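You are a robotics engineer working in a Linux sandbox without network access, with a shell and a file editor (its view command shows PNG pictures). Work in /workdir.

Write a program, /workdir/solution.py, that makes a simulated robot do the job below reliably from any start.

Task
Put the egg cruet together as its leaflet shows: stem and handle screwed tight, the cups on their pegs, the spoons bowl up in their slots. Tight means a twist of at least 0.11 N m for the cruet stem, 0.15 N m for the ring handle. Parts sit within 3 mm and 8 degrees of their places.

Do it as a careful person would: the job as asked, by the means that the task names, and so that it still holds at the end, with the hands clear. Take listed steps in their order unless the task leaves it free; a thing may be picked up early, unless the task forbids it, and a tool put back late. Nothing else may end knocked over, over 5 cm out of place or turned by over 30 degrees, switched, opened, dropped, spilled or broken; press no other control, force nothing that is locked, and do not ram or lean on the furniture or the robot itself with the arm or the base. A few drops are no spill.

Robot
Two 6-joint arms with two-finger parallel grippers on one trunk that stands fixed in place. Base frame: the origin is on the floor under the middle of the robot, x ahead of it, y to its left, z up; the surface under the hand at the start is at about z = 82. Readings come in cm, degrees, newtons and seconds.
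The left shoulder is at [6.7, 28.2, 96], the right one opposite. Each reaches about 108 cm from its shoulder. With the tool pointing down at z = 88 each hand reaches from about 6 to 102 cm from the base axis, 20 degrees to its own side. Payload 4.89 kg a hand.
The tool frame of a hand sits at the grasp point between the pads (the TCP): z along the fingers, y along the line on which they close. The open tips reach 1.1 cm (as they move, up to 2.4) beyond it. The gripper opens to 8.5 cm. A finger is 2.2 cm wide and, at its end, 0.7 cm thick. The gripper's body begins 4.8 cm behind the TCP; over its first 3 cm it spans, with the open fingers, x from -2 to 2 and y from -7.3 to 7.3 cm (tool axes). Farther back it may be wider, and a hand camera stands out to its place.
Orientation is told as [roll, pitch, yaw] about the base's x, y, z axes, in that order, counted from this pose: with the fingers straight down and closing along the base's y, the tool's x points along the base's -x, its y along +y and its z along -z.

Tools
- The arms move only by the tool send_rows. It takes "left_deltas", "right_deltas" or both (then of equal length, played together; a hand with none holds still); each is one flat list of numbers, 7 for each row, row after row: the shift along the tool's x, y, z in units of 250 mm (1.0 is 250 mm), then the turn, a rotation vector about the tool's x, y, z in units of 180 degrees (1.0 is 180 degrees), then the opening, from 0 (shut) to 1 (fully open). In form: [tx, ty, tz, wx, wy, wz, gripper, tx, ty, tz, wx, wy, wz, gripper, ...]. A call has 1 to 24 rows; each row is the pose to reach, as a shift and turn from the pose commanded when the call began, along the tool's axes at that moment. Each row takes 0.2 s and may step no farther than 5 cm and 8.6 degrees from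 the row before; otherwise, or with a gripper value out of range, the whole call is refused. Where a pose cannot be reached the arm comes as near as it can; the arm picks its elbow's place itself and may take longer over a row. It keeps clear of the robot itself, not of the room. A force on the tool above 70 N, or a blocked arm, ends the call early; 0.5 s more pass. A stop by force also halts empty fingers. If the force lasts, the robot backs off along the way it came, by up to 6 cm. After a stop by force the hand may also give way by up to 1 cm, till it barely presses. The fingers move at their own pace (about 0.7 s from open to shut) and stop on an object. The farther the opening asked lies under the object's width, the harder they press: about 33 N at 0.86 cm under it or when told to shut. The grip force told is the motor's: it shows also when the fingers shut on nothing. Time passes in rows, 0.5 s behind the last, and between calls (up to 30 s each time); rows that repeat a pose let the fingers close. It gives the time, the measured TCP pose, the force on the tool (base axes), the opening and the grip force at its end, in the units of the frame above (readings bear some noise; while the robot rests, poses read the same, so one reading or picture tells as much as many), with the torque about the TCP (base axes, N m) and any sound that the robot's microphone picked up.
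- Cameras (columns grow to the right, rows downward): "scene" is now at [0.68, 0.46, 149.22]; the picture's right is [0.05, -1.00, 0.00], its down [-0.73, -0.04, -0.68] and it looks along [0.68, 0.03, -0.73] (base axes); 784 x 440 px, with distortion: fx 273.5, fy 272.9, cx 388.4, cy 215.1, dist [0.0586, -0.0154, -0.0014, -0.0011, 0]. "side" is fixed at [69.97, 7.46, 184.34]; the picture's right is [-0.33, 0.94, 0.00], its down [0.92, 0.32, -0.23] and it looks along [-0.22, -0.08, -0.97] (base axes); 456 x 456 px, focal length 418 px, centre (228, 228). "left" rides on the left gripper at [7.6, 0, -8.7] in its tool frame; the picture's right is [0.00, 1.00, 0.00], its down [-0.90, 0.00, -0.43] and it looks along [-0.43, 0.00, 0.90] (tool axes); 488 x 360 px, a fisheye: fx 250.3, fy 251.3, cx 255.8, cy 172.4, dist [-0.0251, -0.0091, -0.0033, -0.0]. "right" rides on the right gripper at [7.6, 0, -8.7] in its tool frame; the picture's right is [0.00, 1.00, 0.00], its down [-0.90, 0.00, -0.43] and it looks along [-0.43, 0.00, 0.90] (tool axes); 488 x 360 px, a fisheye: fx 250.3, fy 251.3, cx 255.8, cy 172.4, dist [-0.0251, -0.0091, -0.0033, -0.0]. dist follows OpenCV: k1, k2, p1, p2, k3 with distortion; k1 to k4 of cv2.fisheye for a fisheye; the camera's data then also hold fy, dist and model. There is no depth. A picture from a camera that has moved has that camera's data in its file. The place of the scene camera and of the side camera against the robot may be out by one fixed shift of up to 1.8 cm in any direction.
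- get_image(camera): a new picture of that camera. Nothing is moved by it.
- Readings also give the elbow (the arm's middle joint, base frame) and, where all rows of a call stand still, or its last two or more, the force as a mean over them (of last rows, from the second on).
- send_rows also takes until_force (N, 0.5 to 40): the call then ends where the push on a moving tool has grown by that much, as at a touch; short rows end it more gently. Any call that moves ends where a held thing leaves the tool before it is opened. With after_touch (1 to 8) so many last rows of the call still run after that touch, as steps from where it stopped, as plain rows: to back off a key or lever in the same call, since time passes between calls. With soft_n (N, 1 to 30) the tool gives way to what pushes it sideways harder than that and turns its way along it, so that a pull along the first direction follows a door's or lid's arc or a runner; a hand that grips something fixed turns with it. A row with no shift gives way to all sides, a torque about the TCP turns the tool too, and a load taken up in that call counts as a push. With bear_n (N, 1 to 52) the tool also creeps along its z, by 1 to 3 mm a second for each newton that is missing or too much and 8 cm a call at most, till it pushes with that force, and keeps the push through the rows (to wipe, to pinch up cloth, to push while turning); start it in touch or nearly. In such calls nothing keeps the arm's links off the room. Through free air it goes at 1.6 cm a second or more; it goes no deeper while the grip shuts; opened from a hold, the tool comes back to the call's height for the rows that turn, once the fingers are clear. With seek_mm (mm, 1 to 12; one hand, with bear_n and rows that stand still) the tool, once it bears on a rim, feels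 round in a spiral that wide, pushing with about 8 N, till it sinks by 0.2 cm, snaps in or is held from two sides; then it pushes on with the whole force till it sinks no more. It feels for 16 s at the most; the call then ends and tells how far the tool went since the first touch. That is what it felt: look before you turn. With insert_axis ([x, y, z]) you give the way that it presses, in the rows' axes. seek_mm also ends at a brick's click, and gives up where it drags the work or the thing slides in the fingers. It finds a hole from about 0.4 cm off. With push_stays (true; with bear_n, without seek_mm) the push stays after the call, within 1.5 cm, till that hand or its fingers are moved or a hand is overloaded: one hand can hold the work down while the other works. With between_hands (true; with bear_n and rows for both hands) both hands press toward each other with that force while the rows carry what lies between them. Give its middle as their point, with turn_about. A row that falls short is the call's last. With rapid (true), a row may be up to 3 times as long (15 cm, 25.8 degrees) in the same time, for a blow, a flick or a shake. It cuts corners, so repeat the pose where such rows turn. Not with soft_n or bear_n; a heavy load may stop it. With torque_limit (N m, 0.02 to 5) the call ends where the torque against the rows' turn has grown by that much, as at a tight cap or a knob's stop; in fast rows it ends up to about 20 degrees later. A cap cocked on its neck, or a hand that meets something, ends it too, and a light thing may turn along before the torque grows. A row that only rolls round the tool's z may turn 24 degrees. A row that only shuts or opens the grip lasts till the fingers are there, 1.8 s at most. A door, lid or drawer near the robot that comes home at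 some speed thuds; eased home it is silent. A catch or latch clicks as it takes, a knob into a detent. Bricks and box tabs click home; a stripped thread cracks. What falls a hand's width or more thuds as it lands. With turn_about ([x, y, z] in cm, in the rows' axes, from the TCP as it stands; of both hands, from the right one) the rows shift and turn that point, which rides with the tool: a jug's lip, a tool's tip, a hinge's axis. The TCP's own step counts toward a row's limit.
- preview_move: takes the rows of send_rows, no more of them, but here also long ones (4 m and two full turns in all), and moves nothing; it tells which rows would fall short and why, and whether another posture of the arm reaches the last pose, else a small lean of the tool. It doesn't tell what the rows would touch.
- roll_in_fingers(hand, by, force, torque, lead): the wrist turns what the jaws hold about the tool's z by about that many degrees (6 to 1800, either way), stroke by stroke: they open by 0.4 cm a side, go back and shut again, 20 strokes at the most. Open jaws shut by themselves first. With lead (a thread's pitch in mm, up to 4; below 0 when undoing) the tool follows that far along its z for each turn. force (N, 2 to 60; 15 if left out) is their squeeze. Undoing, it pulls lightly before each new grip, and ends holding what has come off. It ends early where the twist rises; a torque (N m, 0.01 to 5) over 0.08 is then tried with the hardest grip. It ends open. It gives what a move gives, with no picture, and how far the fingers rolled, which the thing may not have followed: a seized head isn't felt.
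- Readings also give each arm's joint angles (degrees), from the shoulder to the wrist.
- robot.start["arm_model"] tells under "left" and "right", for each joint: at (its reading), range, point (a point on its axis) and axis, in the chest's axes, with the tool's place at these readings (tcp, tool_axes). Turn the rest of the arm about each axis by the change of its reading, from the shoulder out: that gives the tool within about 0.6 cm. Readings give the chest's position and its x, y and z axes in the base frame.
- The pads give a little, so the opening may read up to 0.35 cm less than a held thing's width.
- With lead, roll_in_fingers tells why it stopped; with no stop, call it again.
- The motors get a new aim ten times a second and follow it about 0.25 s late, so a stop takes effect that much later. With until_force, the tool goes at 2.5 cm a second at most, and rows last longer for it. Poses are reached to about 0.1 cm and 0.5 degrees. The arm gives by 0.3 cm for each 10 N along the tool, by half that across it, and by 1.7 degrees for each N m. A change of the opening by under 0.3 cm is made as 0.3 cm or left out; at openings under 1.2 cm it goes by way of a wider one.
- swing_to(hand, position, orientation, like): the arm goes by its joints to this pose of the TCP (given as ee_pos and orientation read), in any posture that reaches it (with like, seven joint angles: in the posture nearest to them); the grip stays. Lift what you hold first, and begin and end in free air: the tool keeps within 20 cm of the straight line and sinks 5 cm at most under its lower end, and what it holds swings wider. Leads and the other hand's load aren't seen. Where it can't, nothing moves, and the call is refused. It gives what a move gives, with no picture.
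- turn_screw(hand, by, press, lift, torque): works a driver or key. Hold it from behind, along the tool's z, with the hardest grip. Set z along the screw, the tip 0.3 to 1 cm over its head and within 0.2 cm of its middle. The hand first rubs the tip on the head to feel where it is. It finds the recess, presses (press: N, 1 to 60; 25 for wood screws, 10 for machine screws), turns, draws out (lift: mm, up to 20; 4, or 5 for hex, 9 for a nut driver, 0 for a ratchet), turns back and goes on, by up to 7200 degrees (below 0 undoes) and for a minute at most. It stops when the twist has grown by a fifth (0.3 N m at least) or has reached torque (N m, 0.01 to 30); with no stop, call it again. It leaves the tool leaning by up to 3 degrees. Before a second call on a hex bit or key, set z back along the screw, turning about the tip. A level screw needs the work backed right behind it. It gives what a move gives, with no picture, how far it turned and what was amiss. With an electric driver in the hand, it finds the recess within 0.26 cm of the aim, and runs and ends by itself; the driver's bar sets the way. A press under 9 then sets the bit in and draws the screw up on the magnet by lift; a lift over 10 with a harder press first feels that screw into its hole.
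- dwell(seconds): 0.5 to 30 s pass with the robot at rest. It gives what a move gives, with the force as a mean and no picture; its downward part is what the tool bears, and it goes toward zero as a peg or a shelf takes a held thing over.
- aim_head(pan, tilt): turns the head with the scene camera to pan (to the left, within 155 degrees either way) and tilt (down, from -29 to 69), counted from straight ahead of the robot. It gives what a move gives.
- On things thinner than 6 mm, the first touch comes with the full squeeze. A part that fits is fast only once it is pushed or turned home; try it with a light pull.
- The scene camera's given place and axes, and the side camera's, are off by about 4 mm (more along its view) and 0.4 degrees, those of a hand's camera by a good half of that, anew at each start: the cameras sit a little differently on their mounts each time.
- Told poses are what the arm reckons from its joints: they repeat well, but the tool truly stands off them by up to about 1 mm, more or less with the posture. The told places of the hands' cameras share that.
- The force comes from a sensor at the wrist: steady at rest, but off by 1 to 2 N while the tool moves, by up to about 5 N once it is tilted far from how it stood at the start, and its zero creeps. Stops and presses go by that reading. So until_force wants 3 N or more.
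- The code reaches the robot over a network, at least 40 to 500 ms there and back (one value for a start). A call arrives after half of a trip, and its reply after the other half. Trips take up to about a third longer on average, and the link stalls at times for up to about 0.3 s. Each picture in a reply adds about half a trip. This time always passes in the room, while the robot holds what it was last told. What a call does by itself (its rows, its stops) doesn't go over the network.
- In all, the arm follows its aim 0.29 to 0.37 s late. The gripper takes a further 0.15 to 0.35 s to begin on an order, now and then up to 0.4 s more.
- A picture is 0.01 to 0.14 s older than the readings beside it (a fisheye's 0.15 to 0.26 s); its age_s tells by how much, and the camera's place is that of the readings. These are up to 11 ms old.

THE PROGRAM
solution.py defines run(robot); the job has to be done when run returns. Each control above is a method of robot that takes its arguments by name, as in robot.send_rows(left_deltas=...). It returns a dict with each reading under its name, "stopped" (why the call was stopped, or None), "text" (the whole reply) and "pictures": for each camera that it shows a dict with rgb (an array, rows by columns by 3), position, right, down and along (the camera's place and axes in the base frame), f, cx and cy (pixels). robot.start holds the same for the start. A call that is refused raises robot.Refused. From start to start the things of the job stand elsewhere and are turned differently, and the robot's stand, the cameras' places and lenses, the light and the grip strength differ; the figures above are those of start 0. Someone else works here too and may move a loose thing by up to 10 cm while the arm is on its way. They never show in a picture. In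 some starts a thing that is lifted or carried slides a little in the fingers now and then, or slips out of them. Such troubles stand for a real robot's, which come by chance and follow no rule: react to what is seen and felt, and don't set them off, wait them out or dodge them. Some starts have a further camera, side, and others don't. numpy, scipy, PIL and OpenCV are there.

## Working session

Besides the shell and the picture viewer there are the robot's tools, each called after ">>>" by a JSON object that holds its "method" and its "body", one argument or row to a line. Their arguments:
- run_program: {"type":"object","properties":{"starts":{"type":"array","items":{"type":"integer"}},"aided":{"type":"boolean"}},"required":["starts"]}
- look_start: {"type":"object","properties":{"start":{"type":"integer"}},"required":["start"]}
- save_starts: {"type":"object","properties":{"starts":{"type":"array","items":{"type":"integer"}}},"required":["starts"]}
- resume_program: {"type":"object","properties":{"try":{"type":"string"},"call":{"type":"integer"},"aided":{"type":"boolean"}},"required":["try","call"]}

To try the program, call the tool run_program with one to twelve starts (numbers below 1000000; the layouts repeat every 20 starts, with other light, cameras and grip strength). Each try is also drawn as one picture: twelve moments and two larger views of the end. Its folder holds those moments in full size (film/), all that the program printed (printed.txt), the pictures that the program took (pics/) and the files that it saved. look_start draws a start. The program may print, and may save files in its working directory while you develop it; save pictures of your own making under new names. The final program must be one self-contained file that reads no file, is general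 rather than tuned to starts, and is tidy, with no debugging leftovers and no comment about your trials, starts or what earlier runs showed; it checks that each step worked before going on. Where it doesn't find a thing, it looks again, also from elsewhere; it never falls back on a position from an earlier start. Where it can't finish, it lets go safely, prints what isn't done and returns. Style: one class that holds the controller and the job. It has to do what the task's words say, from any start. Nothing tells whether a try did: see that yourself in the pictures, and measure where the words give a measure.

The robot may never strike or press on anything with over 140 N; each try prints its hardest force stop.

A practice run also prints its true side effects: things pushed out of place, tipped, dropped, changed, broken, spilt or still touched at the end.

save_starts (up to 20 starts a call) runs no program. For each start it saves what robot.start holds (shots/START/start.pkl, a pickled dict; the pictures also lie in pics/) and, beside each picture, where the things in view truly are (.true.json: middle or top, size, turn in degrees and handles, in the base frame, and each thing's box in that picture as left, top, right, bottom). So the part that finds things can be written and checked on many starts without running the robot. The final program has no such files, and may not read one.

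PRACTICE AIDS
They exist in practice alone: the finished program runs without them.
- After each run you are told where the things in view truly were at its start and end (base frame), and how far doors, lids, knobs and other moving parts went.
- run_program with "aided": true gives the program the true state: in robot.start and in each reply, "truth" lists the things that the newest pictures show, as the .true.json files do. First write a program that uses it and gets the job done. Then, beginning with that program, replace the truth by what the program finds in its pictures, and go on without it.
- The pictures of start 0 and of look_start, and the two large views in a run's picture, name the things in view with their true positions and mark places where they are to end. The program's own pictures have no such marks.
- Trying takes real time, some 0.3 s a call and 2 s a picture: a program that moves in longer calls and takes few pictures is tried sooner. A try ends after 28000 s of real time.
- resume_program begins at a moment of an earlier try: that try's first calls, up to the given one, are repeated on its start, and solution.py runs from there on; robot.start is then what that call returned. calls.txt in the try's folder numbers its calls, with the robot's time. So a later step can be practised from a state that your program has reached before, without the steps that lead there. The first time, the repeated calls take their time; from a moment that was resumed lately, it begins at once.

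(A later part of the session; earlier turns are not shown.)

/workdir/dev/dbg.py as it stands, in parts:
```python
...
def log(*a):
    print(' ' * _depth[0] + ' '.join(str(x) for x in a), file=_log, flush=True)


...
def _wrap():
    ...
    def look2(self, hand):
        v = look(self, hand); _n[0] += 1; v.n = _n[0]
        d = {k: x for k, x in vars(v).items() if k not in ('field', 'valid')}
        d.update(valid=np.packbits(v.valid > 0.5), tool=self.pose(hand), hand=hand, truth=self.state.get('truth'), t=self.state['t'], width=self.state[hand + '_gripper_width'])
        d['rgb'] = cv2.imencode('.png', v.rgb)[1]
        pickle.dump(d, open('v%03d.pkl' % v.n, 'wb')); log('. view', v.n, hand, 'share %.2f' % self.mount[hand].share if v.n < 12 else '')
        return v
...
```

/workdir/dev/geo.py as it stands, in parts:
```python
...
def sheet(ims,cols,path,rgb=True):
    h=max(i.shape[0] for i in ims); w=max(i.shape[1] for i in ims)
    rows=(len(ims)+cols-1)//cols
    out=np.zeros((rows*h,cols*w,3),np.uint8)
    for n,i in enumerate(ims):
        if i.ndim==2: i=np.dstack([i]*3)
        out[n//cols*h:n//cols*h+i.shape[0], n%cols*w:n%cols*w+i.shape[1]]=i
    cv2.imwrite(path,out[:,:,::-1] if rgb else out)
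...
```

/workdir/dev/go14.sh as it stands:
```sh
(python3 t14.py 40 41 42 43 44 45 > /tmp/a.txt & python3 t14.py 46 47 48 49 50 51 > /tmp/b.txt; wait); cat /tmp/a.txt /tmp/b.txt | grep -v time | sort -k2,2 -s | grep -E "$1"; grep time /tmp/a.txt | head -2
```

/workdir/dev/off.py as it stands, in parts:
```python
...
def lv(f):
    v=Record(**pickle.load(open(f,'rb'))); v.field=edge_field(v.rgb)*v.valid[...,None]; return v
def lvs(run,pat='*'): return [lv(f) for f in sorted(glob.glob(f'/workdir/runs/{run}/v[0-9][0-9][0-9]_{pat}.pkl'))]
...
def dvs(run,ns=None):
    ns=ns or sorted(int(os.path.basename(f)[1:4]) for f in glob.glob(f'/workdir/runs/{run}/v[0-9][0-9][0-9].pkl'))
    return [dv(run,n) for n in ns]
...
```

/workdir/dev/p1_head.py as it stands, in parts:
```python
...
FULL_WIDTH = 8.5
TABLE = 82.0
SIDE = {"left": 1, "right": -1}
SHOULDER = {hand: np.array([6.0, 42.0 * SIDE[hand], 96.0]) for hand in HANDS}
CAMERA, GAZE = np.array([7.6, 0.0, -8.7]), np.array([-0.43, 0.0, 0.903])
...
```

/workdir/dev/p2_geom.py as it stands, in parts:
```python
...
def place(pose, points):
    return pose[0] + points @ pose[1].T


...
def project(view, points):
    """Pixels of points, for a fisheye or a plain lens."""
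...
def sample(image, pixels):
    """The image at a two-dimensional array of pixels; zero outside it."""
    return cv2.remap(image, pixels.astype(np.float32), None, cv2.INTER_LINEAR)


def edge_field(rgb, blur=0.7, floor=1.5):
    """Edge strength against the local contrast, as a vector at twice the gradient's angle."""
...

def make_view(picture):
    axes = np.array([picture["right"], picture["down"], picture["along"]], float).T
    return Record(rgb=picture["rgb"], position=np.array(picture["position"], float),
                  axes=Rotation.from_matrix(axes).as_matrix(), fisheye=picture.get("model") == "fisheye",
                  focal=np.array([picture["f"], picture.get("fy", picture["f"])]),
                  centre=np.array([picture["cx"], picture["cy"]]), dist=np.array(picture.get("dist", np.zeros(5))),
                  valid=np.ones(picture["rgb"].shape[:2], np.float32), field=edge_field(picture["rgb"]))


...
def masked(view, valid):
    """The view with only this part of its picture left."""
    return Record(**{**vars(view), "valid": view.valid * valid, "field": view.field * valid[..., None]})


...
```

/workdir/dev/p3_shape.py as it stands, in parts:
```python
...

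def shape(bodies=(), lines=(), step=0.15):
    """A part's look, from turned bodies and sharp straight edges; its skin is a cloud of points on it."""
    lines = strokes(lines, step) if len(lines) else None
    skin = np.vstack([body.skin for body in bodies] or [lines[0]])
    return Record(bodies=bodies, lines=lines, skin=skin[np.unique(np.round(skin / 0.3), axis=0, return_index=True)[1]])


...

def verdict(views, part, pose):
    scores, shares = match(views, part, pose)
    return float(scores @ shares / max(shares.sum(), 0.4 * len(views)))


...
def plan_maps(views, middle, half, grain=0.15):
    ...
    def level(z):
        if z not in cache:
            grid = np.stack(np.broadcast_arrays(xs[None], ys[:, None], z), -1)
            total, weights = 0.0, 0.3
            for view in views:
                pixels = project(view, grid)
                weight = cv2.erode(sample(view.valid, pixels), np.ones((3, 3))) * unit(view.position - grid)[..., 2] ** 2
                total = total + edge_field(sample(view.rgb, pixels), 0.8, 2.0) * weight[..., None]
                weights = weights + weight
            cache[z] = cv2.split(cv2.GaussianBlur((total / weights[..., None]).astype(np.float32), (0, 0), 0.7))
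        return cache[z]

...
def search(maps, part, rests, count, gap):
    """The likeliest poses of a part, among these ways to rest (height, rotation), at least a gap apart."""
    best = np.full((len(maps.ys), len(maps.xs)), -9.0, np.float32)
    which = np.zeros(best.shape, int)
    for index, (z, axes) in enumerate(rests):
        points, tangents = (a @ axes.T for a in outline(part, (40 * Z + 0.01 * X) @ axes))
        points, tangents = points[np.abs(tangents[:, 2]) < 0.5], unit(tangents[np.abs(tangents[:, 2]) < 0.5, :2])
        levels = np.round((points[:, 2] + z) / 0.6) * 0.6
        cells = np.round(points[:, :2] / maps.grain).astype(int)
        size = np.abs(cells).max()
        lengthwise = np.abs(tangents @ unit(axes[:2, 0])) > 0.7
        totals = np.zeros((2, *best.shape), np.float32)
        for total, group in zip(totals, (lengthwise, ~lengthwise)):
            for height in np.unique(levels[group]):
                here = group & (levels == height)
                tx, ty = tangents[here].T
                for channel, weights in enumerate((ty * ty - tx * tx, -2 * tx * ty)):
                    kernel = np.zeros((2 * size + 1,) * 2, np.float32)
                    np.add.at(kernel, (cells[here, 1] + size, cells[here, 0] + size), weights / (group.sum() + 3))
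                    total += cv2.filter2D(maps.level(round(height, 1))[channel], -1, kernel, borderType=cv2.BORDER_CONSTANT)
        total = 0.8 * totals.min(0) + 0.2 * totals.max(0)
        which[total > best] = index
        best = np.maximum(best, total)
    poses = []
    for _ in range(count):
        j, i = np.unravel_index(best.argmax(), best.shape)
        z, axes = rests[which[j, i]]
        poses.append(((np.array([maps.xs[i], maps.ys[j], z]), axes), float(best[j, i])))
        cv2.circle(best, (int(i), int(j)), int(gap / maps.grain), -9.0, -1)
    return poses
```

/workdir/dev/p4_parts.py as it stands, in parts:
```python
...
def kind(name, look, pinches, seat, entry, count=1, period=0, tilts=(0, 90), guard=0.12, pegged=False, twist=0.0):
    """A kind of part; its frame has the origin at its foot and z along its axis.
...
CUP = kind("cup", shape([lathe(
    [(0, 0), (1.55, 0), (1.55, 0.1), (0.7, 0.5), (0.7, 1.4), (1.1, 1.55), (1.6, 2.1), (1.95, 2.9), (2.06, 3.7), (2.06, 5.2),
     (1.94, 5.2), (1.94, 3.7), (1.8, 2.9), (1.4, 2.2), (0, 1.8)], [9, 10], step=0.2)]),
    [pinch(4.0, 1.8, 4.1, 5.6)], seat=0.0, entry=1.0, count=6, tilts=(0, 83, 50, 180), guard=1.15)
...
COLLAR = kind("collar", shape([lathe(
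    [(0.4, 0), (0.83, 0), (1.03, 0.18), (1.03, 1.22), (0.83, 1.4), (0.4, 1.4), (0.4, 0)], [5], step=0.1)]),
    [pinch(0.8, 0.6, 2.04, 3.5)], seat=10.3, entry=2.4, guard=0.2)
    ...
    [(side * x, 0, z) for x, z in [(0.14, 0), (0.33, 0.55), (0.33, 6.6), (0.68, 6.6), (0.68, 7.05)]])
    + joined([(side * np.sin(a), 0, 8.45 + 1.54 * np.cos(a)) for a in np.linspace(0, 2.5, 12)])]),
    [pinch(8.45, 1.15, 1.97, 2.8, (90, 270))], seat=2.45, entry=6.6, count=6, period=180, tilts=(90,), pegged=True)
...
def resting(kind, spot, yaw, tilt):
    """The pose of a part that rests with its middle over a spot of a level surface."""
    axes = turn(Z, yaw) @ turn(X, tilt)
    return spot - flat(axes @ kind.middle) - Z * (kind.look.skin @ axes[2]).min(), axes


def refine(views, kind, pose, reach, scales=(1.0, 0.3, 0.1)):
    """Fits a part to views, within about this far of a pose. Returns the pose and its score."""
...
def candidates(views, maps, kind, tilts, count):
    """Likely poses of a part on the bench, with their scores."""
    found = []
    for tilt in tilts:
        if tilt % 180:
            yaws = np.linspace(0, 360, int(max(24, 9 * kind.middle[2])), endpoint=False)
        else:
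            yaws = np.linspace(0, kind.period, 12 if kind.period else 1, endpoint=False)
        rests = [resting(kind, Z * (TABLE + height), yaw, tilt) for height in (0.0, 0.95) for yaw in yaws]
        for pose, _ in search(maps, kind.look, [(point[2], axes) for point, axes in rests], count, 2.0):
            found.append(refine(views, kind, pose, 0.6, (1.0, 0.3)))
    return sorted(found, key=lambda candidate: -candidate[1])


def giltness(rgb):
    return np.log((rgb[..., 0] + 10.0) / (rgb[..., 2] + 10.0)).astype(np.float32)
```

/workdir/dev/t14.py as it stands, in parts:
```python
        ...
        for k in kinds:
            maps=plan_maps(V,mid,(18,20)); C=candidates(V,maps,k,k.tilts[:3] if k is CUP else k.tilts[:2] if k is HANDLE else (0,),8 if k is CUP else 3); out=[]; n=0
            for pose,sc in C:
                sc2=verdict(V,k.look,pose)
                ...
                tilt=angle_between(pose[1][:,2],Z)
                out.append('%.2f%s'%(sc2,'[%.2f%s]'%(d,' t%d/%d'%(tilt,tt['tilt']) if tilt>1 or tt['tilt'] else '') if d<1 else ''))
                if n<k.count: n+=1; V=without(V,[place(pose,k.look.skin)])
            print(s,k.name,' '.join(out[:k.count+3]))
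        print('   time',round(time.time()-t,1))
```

View /workdir/v/a.png

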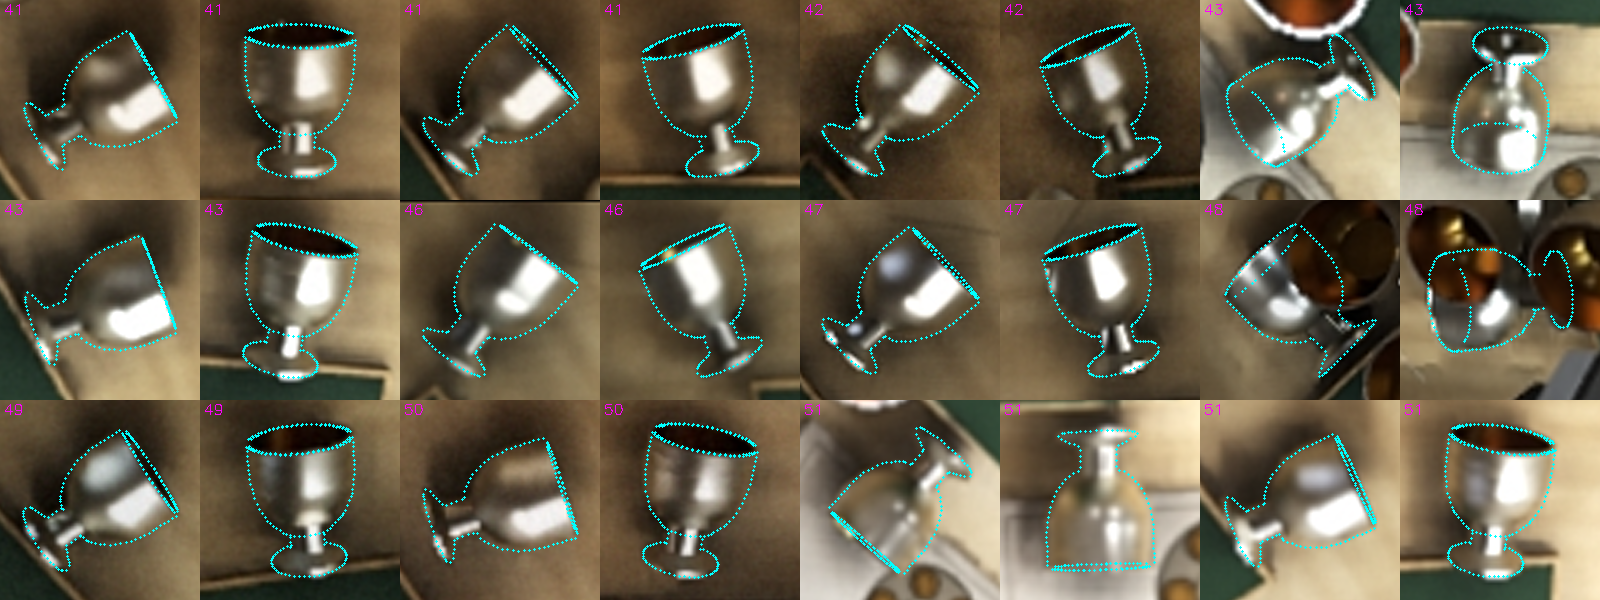

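```bash
cd /workdir/dev; cat > t17.py <<'E'
from t14 import *
def tints(v):
    im=cv2.GaussianBlur(v.rgb.astype(np.float32),(0,0),0.8)+10
    warm=np.log(im[...,0]/im[...,2]); light=im[...,1]
    wood=(v.valid>0)&(warm>0.3)
    w=np.median(warm[wood]); l=np.median(light[wood])
    print('%.2f %.0f'%(w,l),end=' | ')
    silver=np.clip((0.75-warm/w)/0.4,0,1)*np.clip((light/l-0.5)/0.4,0,1)
    gilt=np.clip((warm-w-0.25)/0.3,0,1)
    return np.dstack([gilt*255,silver*255,silver*255]).astype(np.uint8)*v.valid[...,None].astype(np.uint8)
ims=[]
for s,i in ((41,-5),(43,-6),(40,-8),(45,-8),(48,-9),(51,-8)):
    v=dvs(f'014_start{s}')[i]; ims+=[v.rgb,tints(v)]
sheet(ims,4,'/workdir/v/a.png')
E
python3 t17.py
```

```text
0.63 103 | 0.51 120 | 0.45 161 | 0.43 195 | 0.39 179 | 0.47 188 | 
```

View /workdir/v/a.png

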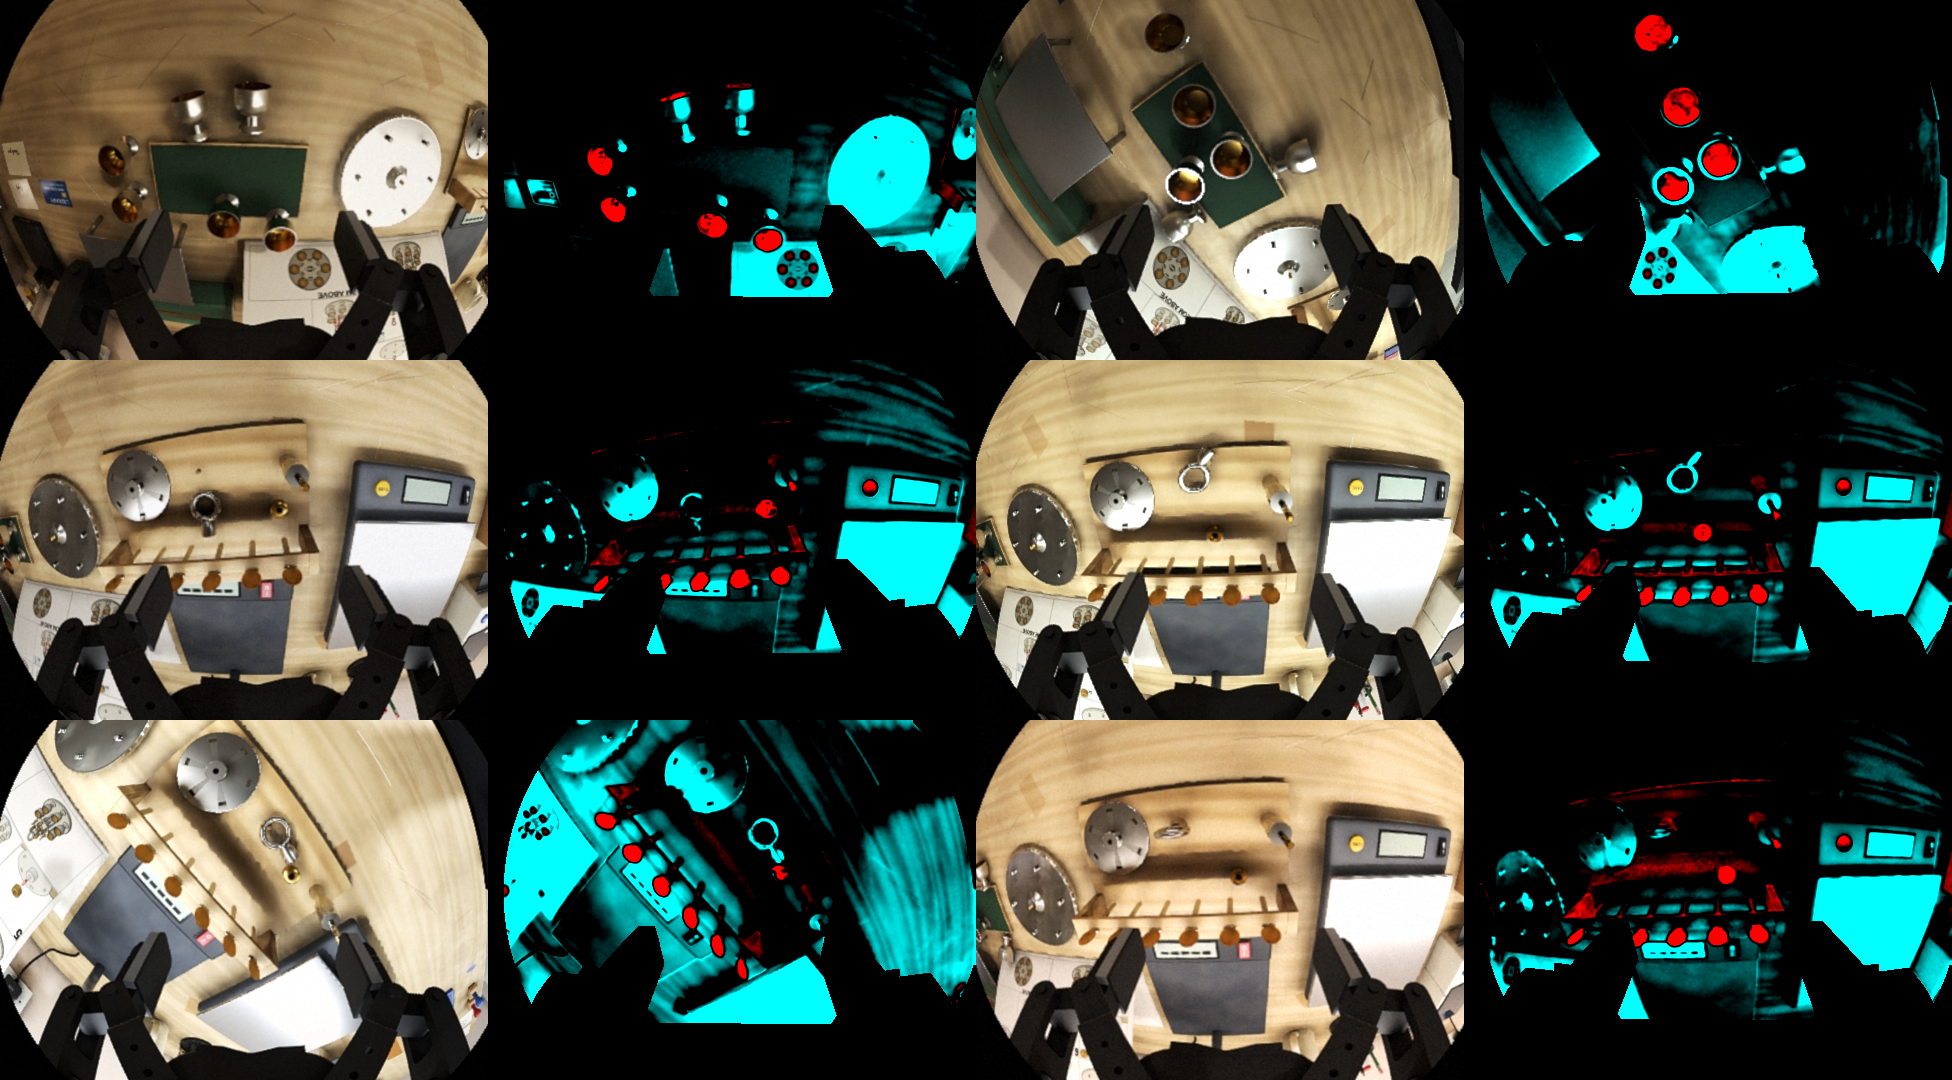

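```bash
cd /workdir/dev; python3 - <<'E'
s=open('p2_geom.py').read()
s=s.replace('''def make_view(picture):''','''def metal_tints(rgb):
    """How much each pixel stands out from the wood as a silver glint, and as gilt."""
    image = cv2.GaussianBlur(rgb.astype(np.float32), (0, 0), 0.8) + 10
    warmth, light = np.log(image[..., 0] / image[..., 2]), image[..., 1]
    wood = (warmth > 0.3) & (light > 50)
    wood_warmth, wood_light = (np.median(np.r_[a[wood], usual]) for a, usual in ((warmth, 0.5), (light, 150)))
    silver = np.clip((0.75 - warmth / wood_warmth) / 0.4, 0, 1) * np.clip((light / wood_light - 0.5) / 0.4, 0, 1)
    glints = cv2.morphologyEx(silver.astype(np.float32), cv2.MORPH_TOPHAT, np.ones((25, 25)))
    return np.dstack([glints, np.clip((warmth - wood_warmth - 0.3) / 0.3, 0, 1)]).astype(np.float32)


def make_view(picture):''')
s=s.replace('''field=edge_field(picture["rgb"]))''','''field=edge_field(picture["rgb"]),
                  tints=metal_tints(picture["rgb"]))''')
s=s.replace('''"field": view.field * valid[..., None]})''','''"field": view.field * valid[..., None],
                     "tints": view.tints * valid[..., None]})''')
open('p2_geom.py','w').write(s)
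s=open('p1_head.py').read()
s=s.replace("TABLE = 82.0\n","TABLE = 82.0\nSILVER, GILT = 0, 1\n")
open('p1_head.py','w').write(s)
s=open('p3_shape.py').read()
s=s.replace("def shape(bodies=(), lines=(), step=0.15):","def shape(bodies=(), lines=(), step=0.15, metal=SILVER):")
s=s.replace("return Record(bodies=bodies, lines=lines, skin=skin[np.unique(np.round(skin / 0.3), axis=0, return_index=True)[1]])","skin = skin[np.unique(np.round(skin / 0.3), axis=0, return_index=True)[1]]\n    return Record(bodies=bodies, lines=lines, skin=skin, metal=metal)")
s=s.replace('''def verdict(views, part, pose):''','''def sheen(views, part, pose):
    """How much of the part's place has the colour of its metal."""
    pixels = [project(view, place(pose, part.skin))[None] for view in views]
    return (sum(sample(view.tints, at)[..., part.metal].sum() for view, at in zip(views, pixels))
            / (sum(sample(view.valid, at).sum() for view, at in zip(views, pixels)) + 0.2 * len(part.skin)))


def verdict(views, part, pose):''')
s=s.replace('''total = total + edge_field(sample(view.rgb, pixels), 0.8, 2.0) * weight[..., None]''','''layers = np.dstack([edge_field(sample(view.rgb, pixels), 0.8, 2.0), sample(view.tints, pixels)])
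                total = total + layers * weight[..., None]''')
s=s.replace('''        total = 0.8 * totals.min(0) + 0.2 * totals.max(0)
''','''        skin = part.skin @ axes.T
        total = 0.8 * totals.min(0) + 0.2 * totals.max(0) + 0.5 * gathered(
            maps.level(round(z + skin[:, 2].mean()))[2 + part.metal], skin, np.full(len(skin), 1 / len(skin)))
''')
a=s.index('        cells = np.round(points[:, :2] / maps.grain)'); b=s.index('        lengthwise =')
s=s[:a]+s[b:]
a=s.index('                    kernel = np.zeros((2 * size'); b=s.index('        skin = part.skin @ axes.T')
s=s[:a]+'''                    total += gathered(maps.level(round(height, 1))[channel], points[here], weights / (group.sum() + 3))
'''+s[b:]
s=s.replace('''    best = np.full((len(maps.ys), len(maps.xs)), -9.0, np.float32)
''','''    def gathered(layer, points, weights):
        cells = np.round(points[:, :2] / maps.grain).astype(int)
        size = np.abs(cells).max()
        kernel = np.zeros((2 * size + 1,) * 2, np.float32)
        np.add.at(kernel, (cells[:, 1] + size, cells[:, 0] + size), weights)
        return cv2.filter2D(layer, -1, kernel, borderType=cv2.BORDER_CONSTANT)

    best = np.full((len(maps.ys), len(maps.xs)), -9.0, np.float32)
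''')
open('p3_shape.py','w').write(s)
s=open('p4_parts.py').read()
s=s[:s.index('\n\ndef giltness')]
s=s.replace("[5], step=0.1)]),","[5], step=0.1)], metal=GILT),").replace("for a in np.linspace(0, 2.5, 12)])]),","for a in np.linspace(0, 2.5, 12)])], metal=GILT),")
a=s.index('        rests = [resting'); b=s.index('    return sorted(found')
s=s[:a]+'''        for height in (0.0, 0.95):
            rests = [resting(kind, Z * (TABLE + height), yaw, tilt) for yaw in yaws]
            for pose, _ in search(maps, kind.look, [(point[2], axes) for point, axes in rests], count, 2.0):
                found.append(refine(views, kind, pose, 0.5, (1.0, 0.3)))
'''+s[b:]
open('p4_parts.py','w').write(s)
s=open('off.py').read()
s=s.replace("v.field=edge_field(v.rgb)*v.valid[...,None]; return v","v.field=edge_field(v.rgb)*v.valid[...,None]; v.tints=metal_tints(v.rgb)*v.valid[...,None]; return v")
open('off.py','w').write(s)
s=open('dbg.py').read()
s=s.replace("('field', 'valid')","('field', 'valid', 'tints')")
open('dbg.py','w').write(s)
s=open('t14.py').read()
s=s.replace("out.append('%.2f%s'%(sc2,","out.append('%.2f+%.2f%s'%(sc2,sheen(V,k.look,pose),").replace("for pose,sc in C:","for pose,sc in sorted(C,key=lambda c:-c[1]-.7*min(.4,sheen(V,k.look,c[0]))):").replace("8 if k is CUP else 3","6 if k is CUP else 2").replace("out[:k.count+3]","out[:k.count+3][4 if k is CUP else 0:]")
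open('t14.py','w').write(s)
E
bash go14.sh 'cup|collar|handle'
```

```text
40 collar 0.35+0.64[0.14] 0.40+0.00 0.20+0.09
41 collar 0.52+0.36[0.17] 0.37+0.05
42 collar 0.64+0.39[0.18]
43 collar 0.66+0.34[0.15] 0.29+0.27
44 collar 0.51+0.66[0.11] 0.23+0.31
45 collar 0.41+0.71[0.12] 0.31+0.05
46 collar 0.56+0.36[0.20] 0.36+0.01
47 collar 0.57+0.44[0.23] 0.38+0.00
48 collar 0.56+0.33[0.17]
49 collar 0.59+0.64[0.14]
50 collar 0.45+0.79[0.13] 0.31+0.20 0.23+0.18
51 collar 0.55+0.78[0.17] 0.42+0.00 0.25+0.24
40 cup 0.72+0.05[0.17] 0.61+0.10[0.23] 0.40+0.44 0.38+0.42 0.33+0.45
41 cup 0.38+0.32 0.34+0.50 0.30+0.27[0.11 t83/83] 0.27+0.25 0.27+0.23
42 cup 0.68+0.06[0.14] 0.34+0.28 0.34+0.07 0.34+0.19 0.33+0.26[0.15 t81/82]
43 cup 0.38+0.37[0.11 t81/82] 0.26+0.53 0.27+0.53 0.22+0.61 0.21+0.51
44 cup 0.70+0.08[0.09] 0.66+0.02[0.08] 0.31+0.44 0.28+0.43 0.25+0.46
45 cup 0.67+0.08[0.22] 0.64+0.10[0.03] 0.25+0.18 0.24+0.20 0.21+0.20
46 cup 0.68+0.13[0.08] 0.41+0.58 0.38+0.15 0.36+0.18 0.30+0.46
47 cup 0.69+0.07[0.07] 0.36+0.38 0.28+0.44 0.31+0.10 0.22+0.35
48 cup 0.39+0.61 0.66+0.04[0.08] 0.34+0.15 0.28+0.33 0.26+0.10
49 cup 0.66+0.12[0.05] 0.34+0.42 0.34+0.08 0.46+0.25 0.26+0.13
50 cup 0.72+0.12[0.11] 0.40+0.51 0.50+0.26 0.32+0.37 0.32+0.44
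51 cup 0.62+0.06[0.11] 0.37+0.11 0.36+0.36[0.15 t82/83] 0.31+0.46 0.31+0.35[0.82 t83/83]
40 handle 0.63+0.09[0.11 t95/98] 0.25+0.56
41 handle 0.52+0.23[0.38 t99/98]
42 handle 
43 handle 0.52+0.29[0.35 t97/98]
44 handle 0.58+0.31[0.18 t98/98]
45 handle 0.40+0.35[0.27 t86/90]
46 handle 0.58+0.18[0.18 t95/98] 0.23+0.67
47 handle 0.57+0.29[0.25 t97/98]
48 handle 0.43+0.27
49 handle 0.24+0.52
50 handle 0.23+0.54 0.23+0.51
51 handle 0.26+0.61 0.24+0.50
   time 9.0
   time 11.9
```

```bash
cd /workdir; ls; ls dev
```

```text
dev
pics
runs
shots
solution.py
start0
v
LN.npy
S.pkl
base.pkl
dbg.py
e1.py
e10.py
e2.py
e3.py
e4.py
e5.py
e6.py
e7.py
e8.py
e9.py
geo.py
geo0.py
go14.sh
lib0.py
lying.pkl
mk.sh
off.py
p1_head.py
p2_geom.py
p3_shape.py
p4_parts.py
p5_arm.py
ring0.py
t1.py
t10.py
t11.py
t12.py
t13.py
t14.py
t15.py
t16.py
t17.py
t2.py
t3.py
t4.py
t5.py
t6.py
t7.py
t8.py
t9.py
t_base.py
t_cal.py
t_gauge.py
t_grip.py
x_arm.py
x_exp.py
```

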